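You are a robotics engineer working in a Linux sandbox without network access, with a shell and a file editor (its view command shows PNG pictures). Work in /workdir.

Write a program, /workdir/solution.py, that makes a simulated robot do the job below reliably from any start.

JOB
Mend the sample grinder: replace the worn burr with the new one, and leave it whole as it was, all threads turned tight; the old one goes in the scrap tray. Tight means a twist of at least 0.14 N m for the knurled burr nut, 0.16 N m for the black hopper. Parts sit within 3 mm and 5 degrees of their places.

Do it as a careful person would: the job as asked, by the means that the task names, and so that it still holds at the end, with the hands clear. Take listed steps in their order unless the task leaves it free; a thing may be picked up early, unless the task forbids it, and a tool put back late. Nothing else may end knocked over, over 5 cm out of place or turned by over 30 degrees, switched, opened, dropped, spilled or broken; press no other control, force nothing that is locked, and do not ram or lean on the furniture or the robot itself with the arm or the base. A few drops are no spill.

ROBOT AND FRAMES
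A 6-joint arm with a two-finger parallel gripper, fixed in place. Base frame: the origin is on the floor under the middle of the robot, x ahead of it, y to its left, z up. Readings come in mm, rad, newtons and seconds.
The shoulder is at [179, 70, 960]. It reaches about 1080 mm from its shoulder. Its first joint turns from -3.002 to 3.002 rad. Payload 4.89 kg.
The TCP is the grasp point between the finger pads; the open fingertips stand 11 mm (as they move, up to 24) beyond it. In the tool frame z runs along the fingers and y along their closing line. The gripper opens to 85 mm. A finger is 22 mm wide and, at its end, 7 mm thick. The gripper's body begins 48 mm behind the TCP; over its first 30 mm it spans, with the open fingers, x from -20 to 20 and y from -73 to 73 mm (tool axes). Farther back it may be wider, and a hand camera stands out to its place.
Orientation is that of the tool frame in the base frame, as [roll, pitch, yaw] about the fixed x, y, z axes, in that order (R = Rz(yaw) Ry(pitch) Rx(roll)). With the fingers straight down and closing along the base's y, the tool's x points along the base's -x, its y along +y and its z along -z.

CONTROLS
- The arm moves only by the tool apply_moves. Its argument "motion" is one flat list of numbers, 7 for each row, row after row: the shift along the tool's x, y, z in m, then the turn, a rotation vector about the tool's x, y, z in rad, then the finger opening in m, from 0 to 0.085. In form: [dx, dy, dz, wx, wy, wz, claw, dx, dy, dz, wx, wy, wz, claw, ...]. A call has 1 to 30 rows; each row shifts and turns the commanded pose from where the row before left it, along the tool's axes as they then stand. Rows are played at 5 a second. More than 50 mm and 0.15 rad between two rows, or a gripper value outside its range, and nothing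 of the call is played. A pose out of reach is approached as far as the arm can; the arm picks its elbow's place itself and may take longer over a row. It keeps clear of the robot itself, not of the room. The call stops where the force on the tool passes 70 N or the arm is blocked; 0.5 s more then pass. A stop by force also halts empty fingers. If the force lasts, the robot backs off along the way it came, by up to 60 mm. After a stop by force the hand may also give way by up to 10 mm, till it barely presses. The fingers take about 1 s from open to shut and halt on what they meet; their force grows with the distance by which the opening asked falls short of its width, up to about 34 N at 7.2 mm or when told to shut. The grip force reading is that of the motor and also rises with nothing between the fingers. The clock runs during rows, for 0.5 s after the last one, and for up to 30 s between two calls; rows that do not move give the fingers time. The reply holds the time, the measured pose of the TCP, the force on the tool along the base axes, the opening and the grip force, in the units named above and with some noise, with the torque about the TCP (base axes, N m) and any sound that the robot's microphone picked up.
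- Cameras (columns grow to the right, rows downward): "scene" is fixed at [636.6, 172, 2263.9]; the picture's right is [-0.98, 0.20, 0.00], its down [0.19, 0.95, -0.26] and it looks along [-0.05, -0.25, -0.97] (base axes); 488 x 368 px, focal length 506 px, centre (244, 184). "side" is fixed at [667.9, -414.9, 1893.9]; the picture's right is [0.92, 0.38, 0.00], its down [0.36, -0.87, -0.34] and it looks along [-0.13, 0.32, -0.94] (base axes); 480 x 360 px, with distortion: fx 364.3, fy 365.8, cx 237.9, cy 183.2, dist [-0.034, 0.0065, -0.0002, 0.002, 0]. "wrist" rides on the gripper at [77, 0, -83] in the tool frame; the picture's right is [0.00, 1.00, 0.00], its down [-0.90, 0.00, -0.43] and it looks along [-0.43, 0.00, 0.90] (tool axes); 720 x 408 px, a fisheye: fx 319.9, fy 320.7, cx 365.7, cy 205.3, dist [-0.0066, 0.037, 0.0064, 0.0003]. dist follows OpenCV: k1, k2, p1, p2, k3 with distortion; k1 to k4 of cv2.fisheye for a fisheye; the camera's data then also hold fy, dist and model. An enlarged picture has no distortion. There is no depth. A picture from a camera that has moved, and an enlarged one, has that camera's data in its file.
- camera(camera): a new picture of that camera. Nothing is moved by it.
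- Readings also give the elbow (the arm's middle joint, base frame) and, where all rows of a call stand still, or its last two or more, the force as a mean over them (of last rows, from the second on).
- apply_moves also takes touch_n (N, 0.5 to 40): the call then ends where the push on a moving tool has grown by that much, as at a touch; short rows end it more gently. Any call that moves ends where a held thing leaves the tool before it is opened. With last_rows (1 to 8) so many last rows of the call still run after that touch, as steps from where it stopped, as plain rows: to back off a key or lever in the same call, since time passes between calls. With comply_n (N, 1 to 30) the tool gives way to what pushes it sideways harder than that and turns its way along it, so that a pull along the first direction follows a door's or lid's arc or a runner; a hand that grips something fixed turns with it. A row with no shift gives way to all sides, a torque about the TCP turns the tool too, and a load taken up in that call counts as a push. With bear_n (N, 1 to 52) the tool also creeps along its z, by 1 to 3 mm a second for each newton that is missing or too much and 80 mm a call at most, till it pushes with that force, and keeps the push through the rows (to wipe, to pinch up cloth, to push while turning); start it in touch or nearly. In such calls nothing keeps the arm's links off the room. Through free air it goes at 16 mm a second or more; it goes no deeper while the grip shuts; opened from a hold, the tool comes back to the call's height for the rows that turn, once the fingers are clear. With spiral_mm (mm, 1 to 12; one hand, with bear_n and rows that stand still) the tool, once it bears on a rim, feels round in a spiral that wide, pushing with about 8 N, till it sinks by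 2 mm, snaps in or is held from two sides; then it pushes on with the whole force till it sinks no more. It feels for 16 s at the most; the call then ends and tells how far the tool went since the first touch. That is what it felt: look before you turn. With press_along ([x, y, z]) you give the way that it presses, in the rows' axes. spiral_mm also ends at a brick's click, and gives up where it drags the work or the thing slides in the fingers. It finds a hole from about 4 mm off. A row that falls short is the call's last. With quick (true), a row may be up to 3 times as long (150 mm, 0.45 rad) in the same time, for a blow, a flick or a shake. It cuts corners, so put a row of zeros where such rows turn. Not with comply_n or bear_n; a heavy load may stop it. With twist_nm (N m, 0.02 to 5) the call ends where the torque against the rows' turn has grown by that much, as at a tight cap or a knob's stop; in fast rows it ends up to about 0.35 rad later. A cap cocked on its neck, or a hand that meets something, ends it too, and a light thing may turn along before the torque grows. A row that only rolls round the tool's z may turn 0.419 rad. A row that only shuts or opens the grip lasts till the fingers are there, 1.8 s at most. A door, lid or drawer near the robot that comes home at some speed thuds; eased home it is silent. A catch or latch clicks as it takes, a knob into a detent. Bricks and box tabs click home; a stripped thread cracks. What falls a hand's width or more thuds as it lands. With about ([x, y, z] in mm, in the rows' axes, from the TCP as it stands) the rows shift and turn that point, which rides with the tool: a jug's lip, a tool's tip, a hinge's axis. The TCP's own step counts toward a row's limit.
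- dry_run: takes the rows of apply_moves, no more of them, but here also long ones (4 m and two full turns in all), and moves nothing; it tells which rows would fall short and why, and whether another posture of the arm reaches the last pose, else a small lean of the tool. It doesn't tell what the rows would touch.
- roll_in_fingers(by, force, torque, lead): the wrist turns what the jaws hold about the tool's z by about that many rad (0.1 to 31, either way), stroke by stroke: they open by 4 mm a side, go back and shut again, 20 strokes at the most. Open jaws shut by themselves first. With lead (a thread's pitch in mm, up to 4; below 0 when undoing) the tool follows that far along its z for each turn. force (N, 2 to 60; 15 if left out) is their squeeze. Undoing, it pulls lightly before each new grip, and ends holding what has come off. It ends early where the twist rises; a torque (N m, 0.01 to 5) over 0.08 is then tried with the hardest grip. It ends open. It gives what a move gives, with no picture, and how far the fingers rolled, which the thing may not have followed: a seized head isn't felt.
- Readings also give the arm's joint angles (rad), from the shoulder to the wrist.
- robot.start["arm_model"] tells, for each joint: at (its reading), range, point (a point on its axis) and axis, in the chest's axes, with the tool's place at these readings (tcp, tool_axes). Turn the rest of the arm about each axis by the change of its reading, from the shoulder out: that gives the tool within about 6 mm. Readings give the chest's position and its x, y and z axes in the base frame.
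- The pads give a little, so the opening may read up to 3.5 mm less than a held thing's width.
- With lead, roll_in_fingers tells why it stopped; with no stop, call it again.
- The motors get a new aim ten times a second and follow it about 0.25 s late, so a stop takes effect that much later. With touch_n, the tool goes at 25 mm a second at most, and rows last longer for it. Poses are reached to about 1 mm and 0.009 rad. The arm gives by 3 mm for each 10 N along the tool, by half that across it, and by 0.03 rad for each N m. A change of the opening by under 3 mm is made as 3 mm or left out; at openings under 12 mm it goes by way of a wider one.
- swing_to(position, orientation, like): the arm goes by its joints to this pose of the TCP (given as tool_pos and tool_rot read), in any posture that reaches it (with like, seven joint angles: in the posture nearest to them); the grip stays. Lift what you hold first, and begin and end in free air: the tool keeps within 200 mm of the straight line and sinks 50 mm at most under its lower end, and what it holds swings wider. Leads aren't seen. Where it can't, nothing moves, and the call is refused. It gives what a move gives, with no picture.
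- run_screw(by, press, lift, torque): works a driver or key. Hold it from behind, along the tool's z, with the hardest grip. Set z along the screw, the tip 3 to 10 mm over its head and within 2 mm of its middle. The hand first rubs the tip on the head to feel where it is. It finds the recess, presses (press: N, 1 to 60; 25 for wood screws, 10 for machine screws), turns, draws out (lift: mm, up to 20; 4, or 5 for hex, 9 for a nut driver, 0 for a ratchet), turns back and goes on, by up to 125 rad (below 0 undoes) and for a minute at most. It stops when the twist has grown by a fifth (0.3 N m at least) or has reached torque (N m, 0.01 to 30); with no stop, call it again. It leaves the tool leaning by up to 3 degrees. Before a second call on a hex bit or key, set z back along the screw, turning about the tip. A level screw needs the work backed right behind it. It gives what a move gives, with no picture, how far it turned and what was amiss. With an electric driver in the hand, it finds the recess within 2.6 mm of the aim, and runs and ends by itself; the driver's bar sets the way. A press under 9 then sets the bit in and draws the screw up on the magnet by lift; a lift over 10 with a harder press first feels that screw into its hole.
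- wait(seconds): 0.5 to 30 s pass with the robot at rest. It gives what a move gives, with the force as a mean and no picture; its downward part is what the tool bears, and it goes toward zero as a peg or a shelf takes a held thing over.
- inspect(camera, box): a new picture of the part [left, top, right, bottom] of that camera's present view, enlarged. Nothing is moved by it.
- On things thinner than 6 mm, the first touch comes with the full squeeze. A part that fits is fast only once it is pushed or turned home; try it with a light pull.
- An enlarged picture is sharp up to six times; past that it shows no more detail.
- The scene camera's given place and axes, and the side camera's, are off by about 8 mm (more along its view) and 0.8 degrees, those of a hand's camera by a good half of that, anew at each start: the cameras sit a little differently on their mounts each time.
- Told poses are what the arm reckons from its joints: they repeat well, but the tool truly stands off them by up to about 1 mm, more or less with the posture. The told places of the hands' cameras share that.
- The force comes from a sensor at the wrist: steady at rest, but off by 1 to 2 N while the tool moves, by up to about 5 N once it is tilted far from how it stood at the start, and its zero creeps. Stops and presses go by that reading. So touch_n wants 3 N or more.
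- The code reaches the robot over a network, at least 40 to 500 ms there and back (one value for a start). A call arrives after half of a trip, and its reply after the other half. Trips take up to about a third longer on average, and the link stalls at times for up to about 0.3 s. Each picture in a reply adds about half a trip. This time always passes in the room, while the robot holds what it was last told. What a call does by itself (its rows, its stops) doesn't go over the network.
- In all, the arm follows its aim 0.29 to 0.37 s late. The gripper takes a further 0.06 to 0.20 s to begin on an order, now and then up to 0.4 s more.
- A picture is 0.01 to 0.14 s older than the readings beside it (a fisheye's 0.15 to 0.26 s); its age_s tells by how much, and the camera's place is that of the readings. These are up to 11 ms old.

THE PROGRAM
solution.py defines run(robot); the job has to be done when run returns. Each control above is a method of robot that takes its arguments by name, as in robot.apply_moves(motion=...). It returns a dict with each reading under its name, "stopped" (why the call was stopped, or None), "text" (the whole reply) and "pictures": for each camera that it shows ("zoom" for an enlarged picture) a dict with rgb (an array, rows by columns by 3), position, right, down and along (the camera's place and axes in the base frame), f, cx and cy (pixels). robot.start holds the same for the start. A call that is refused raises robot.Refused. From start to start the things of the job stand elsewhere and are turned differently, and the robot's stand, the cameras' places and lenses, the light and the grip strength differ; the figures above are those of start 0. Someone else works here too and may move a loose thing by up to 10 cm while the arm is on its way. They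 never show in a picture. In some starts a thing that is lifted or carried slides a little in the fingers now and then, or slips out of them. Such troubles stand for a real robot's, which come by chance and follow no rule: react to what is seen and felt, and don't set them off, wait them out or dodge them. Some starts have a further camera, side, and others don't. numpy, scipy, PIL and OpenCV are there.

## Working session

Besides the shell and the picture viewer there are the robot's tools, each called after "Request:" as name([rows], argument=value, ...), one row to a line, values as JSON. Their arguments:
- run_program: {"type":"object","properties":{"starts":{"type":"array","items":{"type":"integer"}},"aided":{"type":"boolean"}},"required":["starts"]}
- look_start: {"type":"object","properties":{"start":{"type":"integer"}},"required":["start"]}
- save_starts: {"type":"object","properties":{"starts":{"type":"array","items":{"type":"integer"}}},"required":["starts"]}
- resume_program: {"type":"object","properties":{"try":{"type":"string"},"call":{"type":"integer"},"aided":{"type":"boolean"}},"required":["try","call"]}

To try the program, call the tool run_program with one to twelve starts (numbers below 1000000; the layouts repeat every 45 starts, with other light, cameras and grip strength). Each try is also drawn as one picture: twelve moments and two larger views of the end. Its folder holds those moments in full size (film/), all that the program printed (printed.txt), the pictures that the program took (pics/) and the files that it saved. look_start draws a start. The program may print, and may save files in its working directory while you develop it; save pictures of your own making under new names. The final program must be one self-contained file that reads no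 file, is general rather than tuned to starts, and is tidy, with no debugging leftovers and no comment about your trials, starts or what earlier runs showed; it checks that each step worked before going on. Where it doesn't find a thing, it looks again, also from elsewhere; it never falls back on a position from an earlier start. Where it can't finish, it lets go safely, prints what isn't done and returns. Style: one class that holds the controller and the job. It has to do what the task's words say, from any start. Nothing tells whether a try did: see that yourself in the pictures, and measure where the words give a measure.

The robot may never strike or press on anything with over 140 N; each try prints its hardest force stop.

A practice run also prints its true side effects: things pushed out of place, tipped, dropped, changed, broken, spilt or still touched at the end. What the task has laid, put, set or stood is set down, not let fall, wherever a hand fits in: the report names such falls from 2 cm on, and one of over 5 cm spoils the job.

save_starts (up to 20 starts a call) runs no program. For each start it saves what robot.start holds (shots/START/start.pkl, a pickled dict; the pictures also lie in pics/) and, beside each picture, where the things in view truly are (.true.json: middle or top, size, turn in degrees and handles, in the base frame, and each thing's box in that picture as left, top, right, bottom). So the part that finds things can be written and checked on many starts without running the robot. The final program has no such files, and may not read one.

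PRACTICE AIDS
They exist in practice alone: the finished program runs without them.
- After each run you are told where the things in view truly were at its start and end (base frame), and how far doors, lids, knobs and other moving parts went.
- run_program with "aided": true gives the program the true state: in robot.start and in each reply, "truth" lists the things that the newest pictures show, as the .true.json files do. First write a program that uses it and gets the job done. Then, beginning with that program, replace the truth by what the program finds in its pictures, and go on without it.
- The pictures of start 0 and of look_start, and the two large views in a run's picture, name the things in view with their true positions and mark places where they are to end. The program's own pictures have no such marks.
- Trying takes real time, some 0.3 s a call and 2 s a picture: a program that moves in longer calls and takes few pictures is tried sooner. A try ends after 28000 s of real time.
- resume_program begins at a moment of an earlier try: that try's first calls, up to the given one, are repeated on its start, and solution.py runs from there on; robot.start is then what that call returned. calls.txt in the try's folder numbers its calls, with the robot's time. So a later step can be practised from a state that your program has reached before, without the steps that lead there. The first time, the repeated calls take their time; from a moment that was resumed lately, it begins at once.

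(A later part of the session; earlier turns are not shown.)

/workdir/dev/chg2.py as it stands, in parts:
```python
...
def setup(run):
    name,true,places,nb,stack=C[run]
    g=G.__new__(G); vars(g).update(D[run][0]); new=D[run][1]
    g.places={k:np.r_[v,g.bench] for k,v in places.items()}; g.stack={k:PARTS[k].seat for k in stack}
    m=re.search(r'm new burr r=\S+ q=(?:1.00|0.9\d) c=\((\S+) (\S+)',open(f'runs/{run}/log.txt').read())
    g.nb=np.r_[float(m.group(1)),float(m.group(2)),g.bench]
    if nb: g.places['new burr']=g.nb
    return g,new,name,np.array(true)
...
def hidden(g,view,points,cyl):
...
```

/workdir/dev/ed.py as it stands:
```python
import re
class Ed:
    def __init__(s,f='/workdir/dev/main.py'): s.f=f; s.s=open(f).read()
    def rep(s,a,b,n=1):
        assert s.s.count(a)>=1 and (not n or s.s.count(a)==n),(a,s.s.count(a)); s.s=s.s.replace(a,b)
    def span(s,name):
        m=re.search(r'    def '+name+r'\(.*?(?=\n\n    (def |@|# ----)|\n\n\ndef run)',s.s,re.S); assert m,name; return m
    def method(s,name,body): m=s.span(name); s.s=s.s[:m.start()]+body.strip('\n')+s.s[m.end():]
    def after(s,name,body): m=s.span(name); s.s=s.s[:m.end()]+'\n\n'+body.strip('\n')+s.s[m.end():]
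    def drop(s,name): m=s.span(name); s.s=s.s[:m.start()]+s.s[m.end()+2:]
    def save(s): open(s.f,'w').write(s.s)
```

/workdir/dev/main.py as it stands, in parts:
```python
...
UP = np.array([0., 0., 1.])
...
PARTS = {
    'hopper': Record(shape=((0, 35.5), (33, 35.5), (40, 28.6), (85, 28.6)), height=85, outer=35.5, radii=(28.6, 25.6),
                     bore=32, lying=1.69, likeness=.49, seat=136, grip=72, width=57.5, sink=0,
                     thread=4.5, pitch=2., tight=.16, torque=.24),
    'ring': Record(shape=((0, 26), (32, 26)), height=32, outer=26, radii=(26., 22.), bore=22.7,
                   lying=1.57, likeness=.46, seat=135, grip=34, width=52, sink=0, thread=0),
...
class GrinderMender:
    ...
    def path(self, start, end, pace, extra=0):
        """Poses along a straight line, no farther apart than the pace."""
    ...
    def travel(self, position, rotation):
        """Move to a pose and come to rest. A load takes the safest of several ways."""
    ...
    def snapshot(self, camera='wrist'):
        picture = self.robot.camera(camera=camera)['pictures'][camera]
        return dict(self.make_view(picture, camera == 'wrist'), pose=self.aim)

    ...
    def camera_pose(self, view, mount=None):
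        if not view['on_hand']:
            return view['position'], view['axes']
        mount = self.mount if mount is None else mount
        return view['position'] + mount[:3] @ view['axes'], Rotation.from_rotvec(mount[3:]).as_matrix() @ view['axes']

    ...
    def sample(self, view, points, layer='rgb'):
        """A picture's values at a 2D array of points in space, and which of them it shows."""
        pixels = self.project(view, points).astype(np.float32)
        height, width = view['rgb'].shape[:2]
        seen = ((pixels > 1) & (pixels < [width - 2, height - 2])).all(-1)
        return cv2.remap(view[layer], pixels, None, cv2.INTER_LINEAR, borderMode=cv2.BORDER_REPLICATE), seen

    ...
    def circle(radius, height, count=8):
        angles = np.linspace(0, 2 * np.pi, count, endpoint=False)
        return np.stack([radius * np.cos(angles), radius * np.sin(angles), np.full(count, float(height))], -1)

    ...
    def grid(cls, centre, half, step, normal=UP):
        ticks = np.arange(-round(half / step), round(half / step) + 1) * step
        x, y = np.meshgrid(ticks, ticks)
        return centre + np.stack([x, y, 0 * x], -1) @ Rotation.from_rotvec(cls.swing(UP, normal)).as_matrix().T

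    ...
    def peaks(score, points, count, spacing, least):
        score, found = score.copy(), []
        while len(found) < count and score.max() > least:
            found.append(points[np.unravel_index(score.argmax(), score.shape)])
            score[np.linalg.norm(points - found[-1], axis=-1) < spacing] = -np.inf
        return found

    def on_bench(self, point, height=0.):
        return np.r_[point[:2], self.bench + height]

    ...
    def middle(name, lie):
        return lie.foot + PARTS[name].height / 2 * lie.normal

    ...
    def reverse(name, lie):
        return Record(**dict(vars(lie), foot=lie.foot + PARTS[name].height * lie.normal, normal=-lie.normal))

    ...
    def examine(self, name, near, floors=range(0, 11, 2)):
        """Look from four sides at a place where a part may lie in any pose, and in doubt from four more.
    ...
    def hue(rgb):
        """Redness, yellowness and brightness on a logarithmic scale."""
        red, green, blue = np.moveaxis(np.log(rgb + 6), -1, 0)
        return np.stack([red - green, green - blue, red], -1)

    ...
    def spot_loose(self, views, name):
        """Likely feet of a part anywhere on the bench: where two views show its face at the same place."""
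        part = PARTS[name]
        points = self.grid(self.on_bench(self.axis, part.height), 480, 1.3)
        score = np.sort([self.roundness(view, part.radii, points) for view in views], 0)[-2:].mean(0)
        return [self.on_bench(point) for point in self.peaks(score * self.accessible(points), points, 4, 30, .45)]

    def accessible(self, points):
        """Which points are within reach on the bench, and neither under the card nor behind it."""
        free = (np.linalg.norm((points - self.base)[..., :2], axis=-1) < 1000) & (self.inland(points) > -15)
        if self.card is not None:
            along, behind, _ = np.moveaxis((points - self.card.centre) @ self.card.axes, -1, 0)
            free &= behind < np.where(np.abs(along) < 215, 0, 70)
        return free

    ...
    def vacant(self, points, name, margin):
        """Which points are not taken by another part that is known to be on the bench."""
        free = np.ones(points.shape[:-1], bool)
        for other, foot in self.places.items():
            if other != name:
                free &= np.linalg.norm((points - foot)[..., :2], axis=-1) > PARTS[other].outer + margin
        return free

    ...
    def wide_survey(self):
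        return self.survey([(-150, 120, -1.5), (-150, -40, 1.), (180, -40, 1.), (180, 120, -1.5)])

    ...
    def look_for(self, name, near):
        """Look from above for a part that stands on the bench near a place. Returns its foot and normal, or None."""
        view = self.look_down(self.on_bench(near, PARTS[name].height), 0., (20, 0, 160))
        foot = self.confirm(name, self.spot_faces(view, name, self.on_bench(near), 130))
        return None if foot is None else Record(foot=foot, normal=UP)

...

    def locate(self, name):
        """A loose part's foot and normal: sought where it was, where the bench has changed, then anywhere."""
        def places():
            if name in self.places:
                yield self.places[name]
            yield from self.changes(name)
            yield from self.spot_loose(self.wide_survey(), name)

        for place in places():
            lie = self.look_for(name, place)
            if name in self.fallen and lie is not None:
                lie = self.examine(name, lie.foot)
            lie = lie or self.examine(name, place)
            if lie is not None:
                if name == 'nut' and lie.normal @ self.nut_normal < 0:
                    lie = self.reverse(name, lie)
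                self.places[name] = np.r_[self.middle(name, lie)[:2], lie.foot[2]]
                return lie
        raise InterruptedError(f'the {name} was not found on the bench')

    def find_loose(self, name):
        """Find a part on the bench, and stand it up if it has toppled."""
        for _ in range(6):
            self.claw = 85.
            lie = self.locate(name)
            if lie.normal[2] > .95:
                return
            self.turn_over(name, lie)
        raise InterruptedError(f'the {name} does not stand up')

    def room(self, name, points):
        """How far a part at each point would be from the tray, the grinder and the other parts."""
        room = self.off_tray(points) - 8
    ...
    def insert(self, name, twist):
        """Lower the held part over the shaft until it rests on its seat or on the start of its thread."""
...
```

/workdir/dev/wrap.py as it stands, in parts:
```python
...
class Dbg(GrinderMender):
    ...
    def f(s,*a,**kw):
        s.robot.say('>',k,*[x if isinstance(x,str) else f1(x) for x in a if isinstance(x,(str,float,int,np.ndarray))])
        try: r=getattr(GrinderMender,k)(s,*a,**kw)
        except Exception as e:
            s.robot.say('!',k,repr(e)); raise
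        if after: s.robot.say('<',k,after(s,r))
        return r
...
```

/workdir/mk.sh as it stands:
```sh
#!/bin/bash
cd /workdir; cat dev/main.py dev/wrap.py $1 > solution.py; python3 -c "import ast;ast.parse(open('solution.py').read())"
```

View /workdir/m.png

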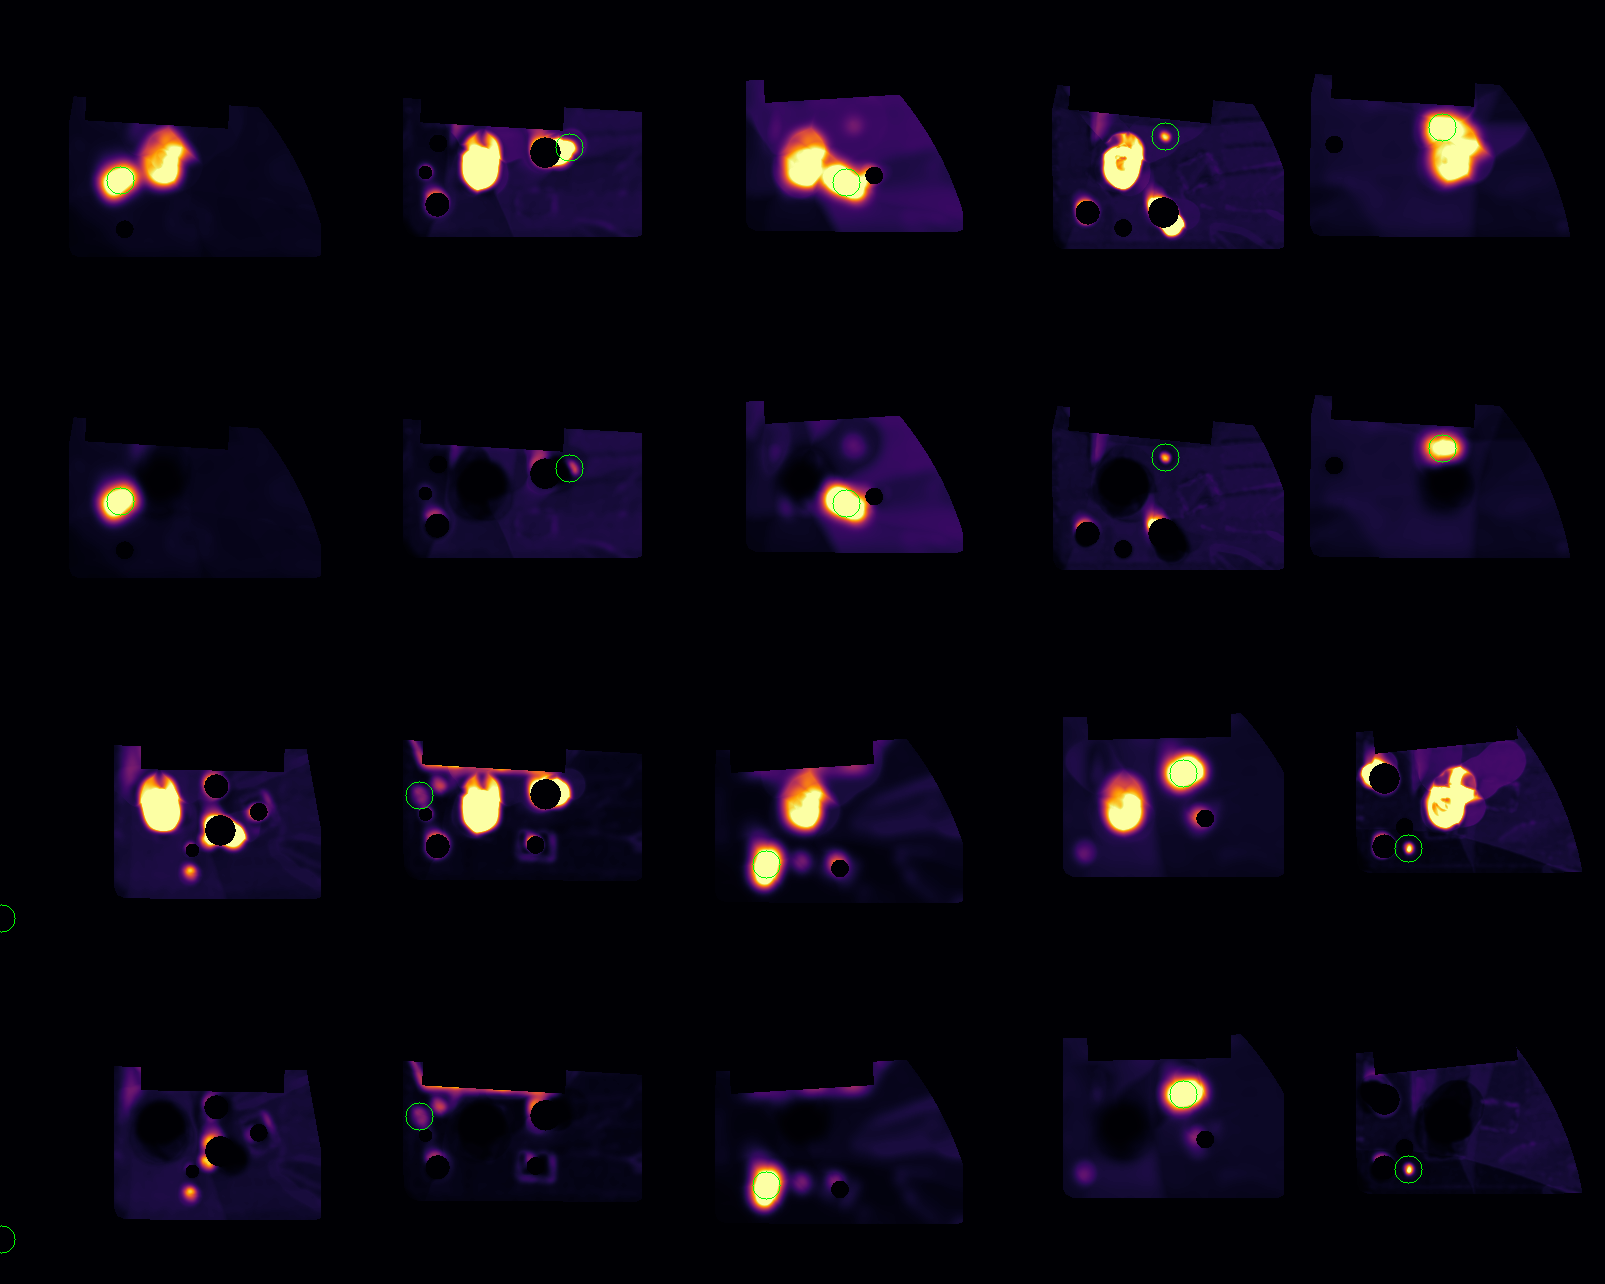

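```bash
cd /workdir && cat > dev/chg3.py <<'E'
import sys; sys.path.insert(0,'dev')
from chg2 import *
def f3(g,new,name,wb,dog):
    part=PARTS[name]; points=g.grid(g.on_bench(g.axis,part.outer),480,3); d=[]
    cyl=[[*f[:2],PARTS[k].outer,PARTS[k].height] for k,f in g.places.items() if k!=name]+[[*g.axis[:2],54,138],[*g.axis[:2],36,221]]
    for b,n in zip(g.first_views,new):
        (o,seen),(w,_)=(g.sample(v,points) for v in (b,n))
        ok=seen&~hidden(g,n,points,cyl)
        diff=cv2.GaussianBlur(g.hue(w)-g.hue(o),(0,0),1)*[1,1,wb]
        d.append(cv2.GaussianBlur(np.linalg.norm(diff,axis=-1)*ok,(0,0),part.outer/6))
    s=np.sort(d,0)[-3:-1].mean(0)
    if dog: s=s-cv2.morphologyEx(s,cv2.MORPH_OPEN,np.ones((41,41)))
    return s*g.accessible(points)*g.vacant(points,name,10),points
tiles=[]
for run in C:
    g,new,name,true=setup(run); row=[]
    for a in ((0,0),(.15,0),(.3,0)):
        s,p=f3(g,new,name,*a); pk=g.peaks(s,p,8,45,.03)
        print(run,name,' '.join(f'{s[np.linalg.norm(p-k,axis=-1)<1][0]:.2f}@{np.linalg.norm(k[:2]-true):.0f}' for k in pk))
        im=cv2.applyColorMap(np.clip(s*600,0,255).astype(np.uint8),cv2.COLORMAP_INFERNO)
        c=((true-p[0,0,:2])/3).astype(int); cv2.circle(im,tuple(int(v) for v in c),14,(0,255,0),1); row.append(im[60:260])
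    tiles.append(np.vstack(row[:2]))
    print()
cv2.imwrite('m.png',np.vstack([np.hstack(tiles[:5]),np.hstack(tiles[5:])]))
E
python3 dev/chg3.py; grep -n "burr" runs/025_start21/printed.txt | head
```

```text
016_start1 hopper 0.27@14 0.19@32 0.10@59 0.09@55 0.09@39 0.07@52 0.04@49
016_start1 hopper 0.36@13 0.25@33 0.16@56 0.14@57 0.14@42 0.11@39 0.04@69 0.04@70
016_start1 hopper 0.55@13 0.38@33 0.24@56 0.23@57 0.22@37 0.20@45 0.09@58 0.06@66

019_start3 worn burr 0.16@13 0.05@120 0.05@192 0.04@186 0.04@274 0.04@249 0.03@402
019_start3 worn burr 0.17@13 0.05@432 0.05@108 0.05@119 0.05@192 0.04@251 0.04@277 0.04@186
019_start3 worn burr 0.18@13 0.09@432 0.09@108 0.06@352 0.05@119 0.05@249 0.05@274 0.05@192

021_start64 hopper 0.16@20 0.11@65 0.11@25 0.07@56 0.06@54 0.05@57 0.05@181 0.03@46
021_start64 hopper 0.30@22 0.24@23 0.13@37 0.13@66 0.11@42 0.10@59 0.10@65 0.08@68
021_start64 hopper 0.51@21 0.41@25 0.23@37 0.21@65 0.17@62 0.17@43 0.16@58 0.15@62

024_start96 nut 0.63@3 0.20@198 0.04@317 0.03@273
024_start96 nut 0.63@3 0.23@198 0.07@328 0.03@245 0.03@210
024_start96 nut 0.64@3 0.28@198 0.13@328 0.06@210 0.05@214 0.04@243 0.04@176 0.04@154

024_start99 hopper 0.24@16 0.19@30 0.07@52 0.06@37 0.06@47 0.06@59
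024_start99 hopper 0.31@11 0.23@36 0.12@50 0.10@56 0.10@47 0.08@38
024_start99 hopper 0.47@3 0.28@43 0.24@48 0.17@42 0.14@48 0.13@52 0.08@46 0.05@74

025_start21 new burr 0.15@586 0.10@653 0.08@686 0.06@870 0.05@628 0.05@636 0.04@602 0.04@639
025_start21 new burr 0.16@586 0.13@652 0.11@687 0.06@872 0.05@628 0.05@636 0.04@594 0.04@742
025_start21 new burr 0.20@659 0.19@583 0.18@687 0.08@869 0.07@742 0.06@596 0.06@808 0.05@594

036_start138 new burr 0.19@98 0.17@118 0.16@3 0.13@126 0.13@149 0.13@188 0.12@62 0.12@228
036_start138 new burr 0.21@113 0.19@95 0.18@142 0.17@3 0.14@62 0.13@185 0.13@132 0.13@233
036_start138 new burr 0.26@113 0.25@142 0.19@95 0.18@6 0.17@64 0.15@260 0.15@183 0.14@132

036_start142 hopper 0.12@17 0.08@31 0.06@103 0.05@398 0.05@34 0.05@205 0.04@367 0.04@62
036_start142 hopper 0.30@11 0.19@35 0.18@56 0.12@39 0.09@46 0.08@55 0.07@100 0.06@392
036_start142 hopper 0.57@27 0.46@19 0.22@41 0.20@37 0.15@70 0.14@58 0.13@59 0.11@69

036_start143 hopper 0.10@18 0.09@130 0.07@27 0.04@385 0.04@57 0.04@40 0.04@40
036_start143 hopper 0.32@21 0.22@25 0.12@37 0.11@45 0.10@130 0.09@66 0.07@63 0.05@388
036_start143 hopper 0.62@21 0.43@25 0.22@37 0.21@45 0.18@66 0.14@63 0.12@130 0.10@63

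036_start145 nut 0.68@2 0.03@102
036_start145 nut 0.69@2 0.05@102 0.03@308
036_start145 nut 0.70@2 0.08@102 0.06@308 0.04@180 0.03@494 0.03@172 0.03@216 0.03@262

2:Setback: the new burr slipped out of the fingers.
3:Setback: the new burr slipped out of the fingers.
4:Setback: the new burr slipped out of the fingers.
5:Giving up: the new burr was not found on the bench. Not done: fit the new burr, fit the nut, fit the ring, fit the hopper, check the tray.
```

View /workdir/m.png

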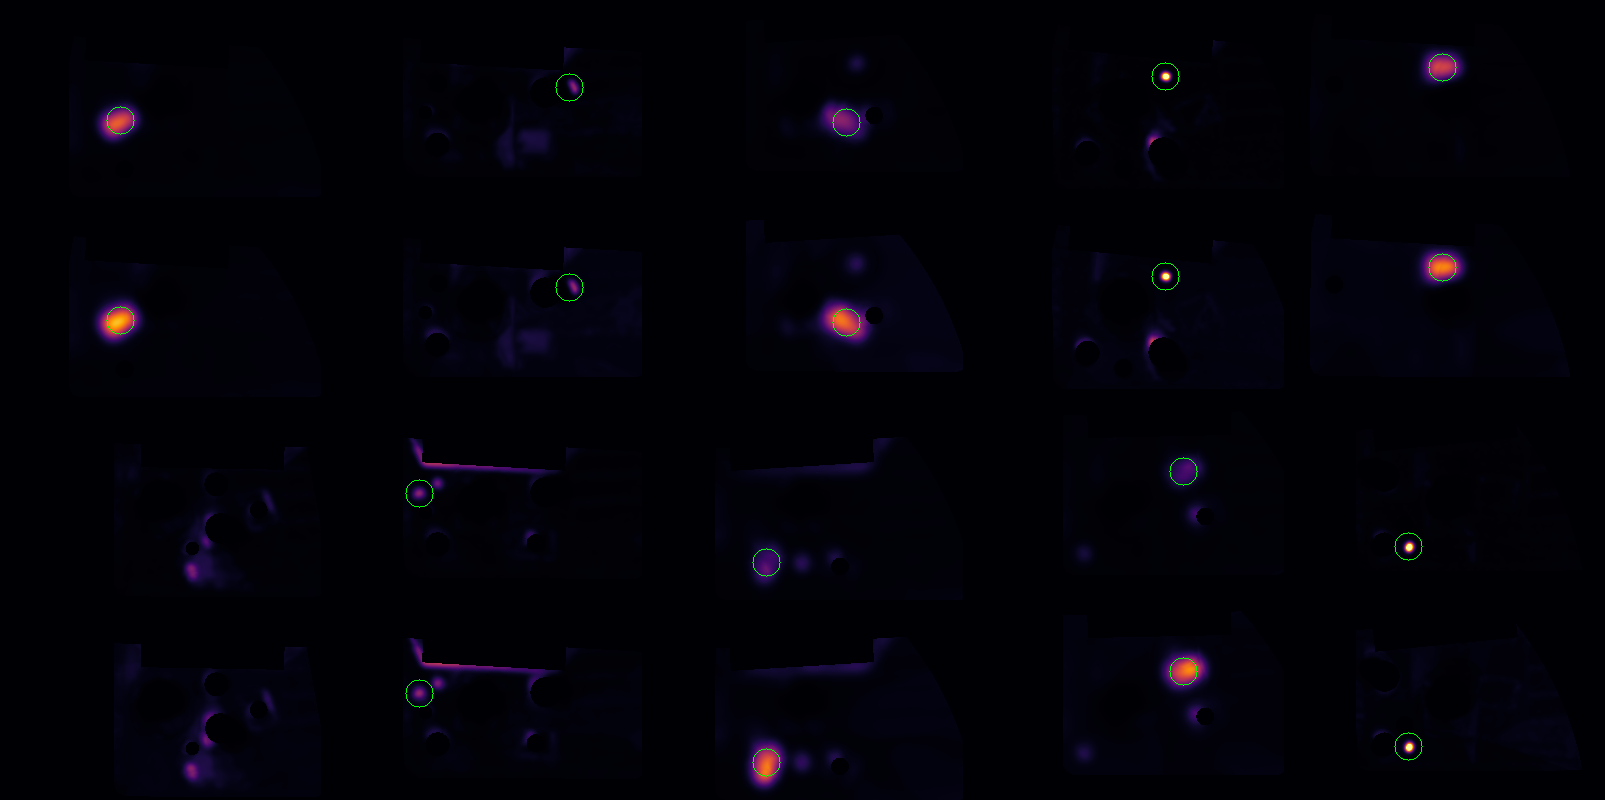

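```bash
cd /workdir && python3 - <<'E'
import glob,re,collections,numpy as np
R=collections.defaultdict(list)
for f in sorted(glob.glob('runs/0[23]*/log.txt')):
    if int(f[5:8])<28: continue
    for l in open(f):
        m=re.search(r'lie (.*?) score (\S+) c=\((.*?)\).* err \((.*?)\) truetilt (\d+)',l)
        if m:
            e=np.linalg.norm([float(x) for x in m.group(4).split()][:2])
            R[m.group(1).split()[-1],e<8].append((float(m.group(2)),f[5:8]+'/'+f.split('start')[1].split('/')[0]))
for k,v in sorted(R.items()): print(k,len(v),sorted(v)[:10] if k[1] else sorted(v)[-10:])
E
```

```text
('burr', np.False_) 22 [(0.35, '036/138'), (0.36, '036/138'), (0.36, '036/142'), (0.37, '036/138'), (0.37, '036/138'), (0.37, '036/142'), (0.38, '036/138'), (0.39, '036/138'), (0.43, '036/138'), (0.44, '036/138')]
('burr', np.True_) 21 [(0.37, '028/21'), (0.39, '028/21'), (0.46, '028/21'), (0.48, '028/21'), (0.51, '028/21'), (0.55, '028/21'), (0.55, '031/74'), (0.6, '030/63'), (0.63, '036/138'), (0.73, '031/66')]
('hopper', np.False_) 43 [(0.41, '034/120'), (0.41, '034/120'), (0.42, '034/120'), (0.42, '034/120'), (0.42, '034/120'), (0.42, '034/120'), (0.43, '034/120'), (0.43, '034/120'), (0.43, '036/142'), (0.45, '036/142')]
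('hopper', np.True_) 6 [(0.56, '029/99'), (0.58, '029/99'), (0.61, '029/99'), (0.66, '029/99'), (0.93, '029/99'), (0.94, '036/140')]
('nut', np.False_) 6 [(0.33, '036/145'), (0.36, '036/145'), (0.39, '036/145'), (0.4, '036/145'), (0.43, '036/145'), (0.47, '036/145')]
('nut', np.True_) 2 [(0.96, '036/145'), (0.98, '034/116')]
('ring', np.True_) 2 [(1.05, '036/139'), (1.1, '034/135')]
```

```bash
cd /workdir && python3 - <<'E'
import sys; sys.path.insert(0,'dev')
from ed import Ed
e=Ed()
e.method('changes','''
    def in_sight(self, view, points, name):
        """Which points a camera sees past the other parts, and past the hopper where it stood at first."""
        rays = self.camera_pose(view)[0] - points
        others = [(PARTS[other], foot) for other, foot in self.places.items() if other != name]
        free = np.ones(points.shape[:-1], bool)
        for part, foot in others + [(PARTS['hopper'], self.on_bench(self.axis, PARTS['hopper'].seat))]:
            for height in np.linspace(0, part.height, 5):
                crossings = points + rays * (foot[2] + height - points[..., 2:]) / rays[..., 2:]
                free &= np.linalg.norm((crossings - foot)[..., :2], axis=-1) > part.outer + 8
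        return free

    def changes(self, name):
        """Places where the bench has another colour than at first, other than those of the known things."""
        part = PARTS[name]
        points = self.grid(self.on_bench(self.axis, part.outer), 480, 3)
        differences = []
        for before in self.first_views:
            self.travel(*before['pose'])
            (old, seen), (new, _) = (self.sample(view, points) for view in (before, self.snapshot()))
            change = cv2.GaussianBlur(self.hue(new) - self.hue(old), (0, 0), 1) * [1, 1, .15]
            change = np.linalg.norm(change, axis=-1) * seen * self.in_sight(before, points, name)
            differences.append(cv2.GaussianBlur(change, (0, 0), part.outer / 6))
        score = np.sort(differences, 0)[-3:-1].mean(0) * self.accessible(points) * self.vacant(points, name, 10)
        return [self.on_bench(point) for point in self.peaks(score, points, 5, 45, .04)]
''')
e.rep("return None if foot is None else Record(foot=foot, normal=UP)","return None if foot is None else Record(foot=foot, normal=UP, score=1.)")
e.method('locate','''
    def locate(self, name):
        """A loose part's foot and normal: sought where it was, where the bench has changed, then anywhere.

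        A doubtful match counts only if no better one turns up.
        """
        lies = []

        def places():
            if name in self.places:
                yield self.places[name]
            yield from self.changes(name)
            if not lies:
                yield from self.spot_loose(self.wide_survey(), name)

        for place in places():
            lie = self.look_for(name, place)
            if name in self.fallen and lie is not None:
                lie = self.examine(name, lie.foot)
            lie = lie or self.examine(name, place)
            if lie is not None:
                lies.append(lie)
                if lie.score > PARTS[name].likeness + .06:
                    break
        if not lies:
            raise InterruptedError(f'the {name} was not found on the bench')
        lie = max(lies, key=lambda lie: lie.score)
        if name == 'nut' and lie.normal @ self.nut_normal < 0:
            lie = self.reverse(name, lie)
        self.places[name] = np.r_[self.middle(name, lie)[:2], lie.foot[2]]
        return lie
''')
e.save()
E
cat > dev/chg4.py <<'E'
import sys; sys.path.insert(0,'dev')
from chg2 import *
for run in C:
    g,new,name,true=setup(run); it=iter(new)
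    g.travel=lambda *a:None; g.snapshot=lambda:next(it)
    for v in g.first_views: v.setdefault('pose',())
    print(run,name,[round(float(np.linalg.norm(p[:2]-true))) for p in g.changes(name)])
E
python3 dev/chg4.py; awk 'length>120' dev/main.py; cat dev/x6.py
```

```text
016_start1 hopper [13, 33, 56, 57, 42]
019_start3 worn burr [15, 192, 119, 102, 251]
021_start64 hopper [22, 23, 68, 37, 59]
024_start96 nut [3, 193, 326]
024_start99 hopper [4, 42, 46, 50, 47]
025_start21 new burr [586, 654, 872, 687, 628]
036_start138 new burr [113, 95, 142, 3, 62]
036_start142 hopper [11, 35, 56, 39, 46]
036_start143 hopper [21, 25, 37, 45, 66]
036_start145 nut [2]

def run(robot):
    spy=Spy(robot); d=Dbg(spy); T=spy.truth
    rng=np.random.default_rng(int(abs(robot.start['pictures']['scene']['position'][0]*1000))+SEED)
    plain=spy.apply_moves; drops=[]
    def apply_moves(motion,**kw):
        rows=np.array(motion).reshape(-1,7); moving=np.flatnonzero(np.abs(rows[:,:6]).sum(1)>0)
        if d.held and not kw and not d.retries and RATE and not d.held_askew() and rng.random()<1-(1-RATE)**len(moving):
            k=rng.choice(moving); name=d.held; claw=rows[0,6]
            rows=np.vstack([rows,np.zeros((3,7))])[:k+3]; rows[k:,6]=min(PARTS[name].width+18,85)/1000
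            plain(motion=[float(x) for x in rows.ravel()]); spy.wait(seconds=.5)
            p=plain(motion=[0.,0,0,0,0,0,rows[-1,6]]*2)
            spy.wait(seconds=2); spy.camera(camera='scene'); spy.camera(camera='wrist'); t=T[NAMES[name]]
            spy.say('DROP',name,'from',f1(np.array(p['tool_pos'])-d.axis,0),'to',f1(np.array(t['centre'])-d.axis,0),'tilt',t['tilt'])
            return dict(p,opening=0.)
        return plain(motion=motion,**kw)
    spy.apply_moves=apply_moves
    d.run()
SEED=1; RATE=1/60
```

```bash
cd /workdir && cp dev/main.py dev/main_v9.py && ./mk.sh dev/x6.py
```

```text
(no output)
```

Request:
run_program(starts=[149,150,151,152,153,154], aided=true)

```text
start 149: the program ran to its end; ended at 782 s after 375 calls; force stops 0; side effects: none; picture: runs/037_start149/film.png
truly, at the start (base frame, mm): sample grinder middle [464.0, -253.0, 999.0], turned -178.0 degrees; new burr middle [679.0, -103.0, 922.0], turned 166.0 degrees; red cutting ring middle [465.0, -276.0, 1061.0], turned -178.0 degrees; knurled burr nut middle [465.0, -276.0, 1084.0], turned -178.0 degrees; black hopper middle [465.0, -276.0, 1088.0], turned -178.0 degrees; worn burr middle [465.0, -276.0, 1065.0], turned -178.0 degrees; scrap top [592.0, -152.0, 914.0], turned 93.0 degrees
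truly, at the end (base frame, mm): sample grinder middle [465.0, -253.0, 999.0], turned -178.0 degrees; new burr middle [466.0, -275.0, 1065.0], turned 144.0 degrees; red cutting ring middle [465.0, -275.0, 1061.0], turned 138.0 degrees; knurled burr nut middle [465.0, -276.0, 1084.0], turned 123.0 degrees; black hopper middle [465.0, -276.0, 1089.0], turned 56.0 degrees; worn burr middle [593.0, -153.0, 926.0], turned -144.0 degrees; scrap top [592.0, -152.0, 914.0], turned 93.0 degrees; scrap tray middle [592.0, -152.0, 921.0], turned 93.0 degrees; grinder leaflet middle [604.0, -500.0, 1043.0], turned -174.0 degrees; top sink unit drawer middle [796.0, -272.0, 777.0], slid to 0.0 (shut 0.0, open 475.0)
truly, parts that move: top sink unit drawer slides from 0 (shut) to 475 (open) mm: 0 at the start, 0 to 0 on the way, 0 at the end; second sink unit drawer slides from 0 (shut) to 475 (open) mm: 0 at the start, 0 to 0 on the way, 0 at the end
Setback: the ring slipped out of the fingers.
The grinder is mended.

start 150: the program ran to its end; ended at 2634 s after 925 calls; force stops 0; side effects: none; picture: runs/037_start150/film.png
truly, at the start (base frame, mm): sample grinder middle [774.0, -298.0, 999.0], turned 179.0 degrees; new burr middle [648.0, -104.0, 922.0], turned 122.0 degrees; red cutting ring middle [774.0, -321.0, 1061.0], turned 179.0 degrees; knurled burr nut middle [774.0, -321.0, 1084.0], turned 179.0 degrees; black hopper middle [774.0, -321.0, 1088.0], turned 179.0 degrees; worn burr middle [774.0, -321.0, 1065.0], turned 179.0 degrees; scrap top [756.0, -106.0, 914.0], turned -172.0 degrees
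truly, at the end (base frame, mm): sample grinder middle [774.0, -298.0, 999.0], turned 179.0 degrees; new burr middle [773.0, -320.0, 1065.0], turned 103.0 degrees; red cutting ring middle [581.0, -320.0, 926.0], turned 169.0 degrees; knurled burr nut middle [594.0, -381.0, 920.0], turned 101.0 degrees; black hopper middle [618.0, -201.0, 952.0], turned 26.0 degrees; worn burr middle [757.0, -108.0, 926.0], turned 160.0 degrees; scrap top [756.0, -106.0, 914.0], turned -172.0 degrees; grinder leaflet middle [688.0, -507.0, 1043.0], turned -180.0 degrees; scrap tray middle [756.0, -106.0, 921.0], turned -172.0 degrees
truly, parts that move: top sink unit drawer slides from 0 (shut) to 475 (open) mm: 0 at the start, 0 to 0 on the way, 0 at the end; second sink unit drawer slides from 0 (shut) to 475 (open) mm: 0 at the start, 0 to 0 on the way, 0 at the end
Setback: the new burr slipped out of the fingers.
Setback: stopped in row 2: the held thing left the tool; the commanded pose is now the measured one.
Setback: the nut slipped out of the fingers.
Setback: the nut does not stand up.
Setback: the nut does not stand up.
Setback: the nut does not stand up.
Setback: the nut does not stand up.
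Setback: the nut does not stand up.
Giving up: a step failed again and again. Not done: fit the nut, fit the ring, fit the hopper, check the tray.

start 151: the program ran to its end; ended at 708 s after 275 calls; force stops 0; side effects: sg cone on the floor; picture: runs/037_start151/film.png
truly, at the start (base frame, mm): sample grinder middle [536.0, -300.0, 999.0], turned 171.0 degrees; new burr middle [458.0, -159.0, 922.0], turned -133.0 degrees; red cutting ring middle [532.0, -322.0, 1061.0], turned 171.0 degrees; knurled burr nut middle [532.0, -322.0, 1084.0], turned 171.0 degrees; black hopper middle [532.0, -322.0, 1088.0], turned 171.0 degrees; worn burr middle [532.0, -322.0, 1065.0], turned 171.0 degrees; scrap top [697.0, -181.0, 914.0], turned 176.0 degrees
truly, at the end (base frame, mm): sample grinder middle [536.0, -300.0, 999.0], turned 171.0 degrees; new burr middle [1433.0, 896.0, 14.0], turned -96.0 degrees; red cutting ring middle [676.0, -406.0, 926.0], turned 126.0 degrees; knurled burr nut middle [568.0, -154.0, 917.0], turned -142.0 degrees; black hopper middle [724.0, -334.0, 952.0], turned 50.0 degrees; worn burr middle [698.0, -182.0, 926.0], turned 154.0 degrees; scrap top [697.0, -181.0, 914.0], turned 176.0 degrees; grinder leaflet middle [586.0, -549.0, 1043.0], turned 180.0 degrees; scrap tray middle [697.0, -181.0, 921.0], turned 176.0 degrees; top sink unit drawer middle [796.0, -322.0, 777.0], slid to 0.0 (shut 0.0, open 475.0)
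truly, parts that move: top sink unit drawer slides from 0 (shut) to 475 (open) mm: 0 at the start, 0 to 0 on the way, 0 at the end; second sink unit drawer slides from 0 (shut) to 475 (open) mm: 0 at the start, 0 to 0 on the way, 0 at the end
Setback: the ring slipped out of the fingers.
Setback: the new burr slipped out of the fingers.
Setback: the fingers met something on their way to the new burr.
Setback: the fingers met something on their way to the new burr.
Setback: the fingers met something on their way to the new burr.
Setback: the fingers did not get hold of the new burr.
Setback: the fingers met something on their way to the new burr.
Giving up: a step failed again and again. Not done: fit the new burr, fit the nut, fit the ring, fit the hopper, check the tray.

start 152: the program ran to its end; ended at 867 s after 425 calls; force stops 0; side effects: none; picture: runs/037_start152/film.png
truly, at the start (base frame, mm): sample grinder middle [637.0, -320.0, 999.0], turned 158.0 degrees; new burr middle [737.0, -148.0, 922.0], turned 81.0 degrees; red cutting ring middle [629.0, -341.0, 1061.0], turned 158.0 degrees; knurled burr nut middle [629.0, -341.0, 1084.0], turned 158.0 degrees; black hopper middle [629.0, -341.0, 1088.0], turned 158.0 degrees; worn burr middle [629.0, -341.0, 1065.0], turned 158.0 degrees; scrap top [828.0, -260.0, 914.0], turned -151.0 degrees
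truly, at the end (base frame, mm): sample grinder middle [637.0, -320.0, 999.0], turned 158.0 degrees; new burr middle [629.0, -341.0, 1065.0], turned 61.0 degrees; red cutting ring middle [629.0, -341.0, 1061.0], turned 18.0 degrees; knurled burr nut middle [629.0, -341.0, 1084.0], turned -163.0 degrees; black hopper middle [629.0, -341.0, 1089.0], turned 34.0 degrees; worn burr middle [827.0, -262.0, 926.0], turned 172.0 degrees; scrap top [828.0, -260.0, 914.0], turned -151.0 degrees; scrap tray middle [828.0, -260.0, 921.0], turned -151.0 degrees; grinder leaflet middle [704.0, -552.0, 1043.0], turned -176.0 degrees; top sink unit drawer middle [896.0, -322.0, 777.0], slid to 0.0 (shut 0.0, open 475.0); tea towel middle [1151.0, -370.0, 911.0], its own corners [[946.0, -212.0, 911.0], [943.0, -513.0, 911.0], [1346.0, -522.0, 911.0], [1348.0, -221.0, 911.0]], 100% lying open
truly, parts that move: top sink unit drawer slides from 0 (shut) to 475 (open) mm: 0 at the start, 0 to 0 on the way, 0 at the end; second sink unit drawer slides from 0 (shut) to 475 (open) mm: 0 at the start, 0 to 0 on the way, 0 at the end
Setback: the ring slipped out of the fingers.
Setback: the nut slipped out of the fingers.
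Setback: the hopper slipped out of the fingers.
The grinder is mended.

start 153: the program ran to its end; ended at 373 s after 222 calls; force stops 0; side effects: none; picture: runs/037_start153/film.png
truly, at the start (base frame, mm): sample grinder middle [658.0, -250.0, 999.0], turned -179.0 degrees; new burr middle [654.0, -80.0, 922.0], turned -89.0 degrees; red cutting ring middle [658.0, -272.0, 1061.0], turned -179.0 degrees; knurled burr nut middle [658.0, -272.0, 1084.0], turned -179.0 degrees; black hopper middle [658.0, -272.0, 1088.0], turned -179.0 degrees; worn burr middle [658.0, -272.0, 1065.0], turned -179.0 degrees; scrap top [811.0, -248.0, 914.0], turned 147.0 degrees
truly, at the end (base frame, mm): sample grinder middle [658.0, -250.0, 999.0], turned -179.0 degrees; new burr middle [654.0, -80.0, 922.0], turned -89.0 degrees; red cutting ring middle [490.0, -356.0, 926.0], turned 117.0 degrees; knurled burr nut middle [763.0, -342.0, 920.0], turned 20.0 degrees; black hopper middle [513.0, -140.0, 952.0], turned 6.0 degrees; worn burr middle [658.0, -272.0, 1065.0], turned -179.0 degrees; scrap top [811.0, -248.0, 914.0], turned 147.0 degrees; grinder leaflet middle [653.0, -519.0, 1043.0], turned 177.0 degrees; scrap tray middle [811.0, -248.0, 921.0], turned 147.0 degrees
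truly, parts that move: top sink unit drawer slides from 0 (shut) to 475 (open) mm: 0 at the start, 0 to 0 on the way, 0 at the end
Setback: the nut slipped out of the fingers.
Setback: the grinder was not seen.
Setback: the grinder was not seen.
Setback: the grinder was not seen.
Setback: the grinder was not seen.
Setback: the grinder was not seen.
Giving up: a step failed again and again. Not done: take off the nut, put the worn burr in the tray, fit the new burr, fit the nut, fit the ring, fit the hopper, check the tray.

start 154: the program ran to its end; ended at 1019 s after 518 calls; force stops 0; side effects: none; picture: runs/037_start154/film.png
truly, at the start (base frame, mm): sample grinder middle [659.0, -352.0, 999.0], turned 171.0 degrees; new burr middle [825.0, -490.0, 922.0], turned -162.0 degrees; red cutting ring middle [655.0, -375.0, 1061.0], turned 171.0 degrees; knurled burr nut middle [655.0, -375.0, 1084.0], turned 171.0 degrees; black hopper middle [655.0, -375.0, 1088.0], turned 171.0 degrees; worn burr middle [655.0, -375.0, 1065.0], turned 171.0 degrees; scrap top [869.0, -330.0, 914.0], turned 178.0 degrees
truly, at the end (base frame, mm): sample grinder middle [658.0, -352.0, 999.0], turned 171.0 degrees; new burr middle [655.0, -374.0, 1065.0], turned -170.0 degrees; red cutting ring middle [655.0, -374.0, 1061.0], turned 83.0 degrees; knurled burr nut middle [655.0, -375.0, 1084.0], turned 66.0 degrees; black hopper middle [655.0, -375.0, 1089.0], turned 55.0 degrees; worn burr middle [870.0, -333.0, 926.0], turned 151.0 degrees; scrap top [870.0, -330.0, 914.0], turned 178.0 degrees; scrap tray middle [870.0, -330.0, 921.0], turned 178.0 degrees; grinder leaflet middle [755.0, -657.0, 1043.0], turned 177.0 degrees; top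 sink unit drawer middle [946.0, -422.0, 777.0], slid to 0.0 (shut 0.0, open 475.0); tea towel middle [1201.0, -470.0, 911.0], its own corners [[996.0, -312.0, 911.0], [993.0, -613.0, 911.0], [1396.0, -622.0, 911.0], [1398.0, -321.0, 911.0]], 100% lying open
truly, parts that move: top sink unit drawer slides from 0 (shut) to 475 (open) mm: 0 at the start, 0 to 0 on the way, 0 at the end; second sink unit drawer slides from 0 (shut) to 475 (open) mm: 0 at the start, 0 to 0 on the way, 0 at the end
Setback: the ring slipped out of the fingers.
Setback: the nut slipped out of the fingers.
Setback: the ring slipped out of the fingers.
Setback: the ring sat badly in the fingers.
Setback: the ring is no longer where it was.
Setback: the hopper slipped out of the fingers.
The grinder is mended.
```

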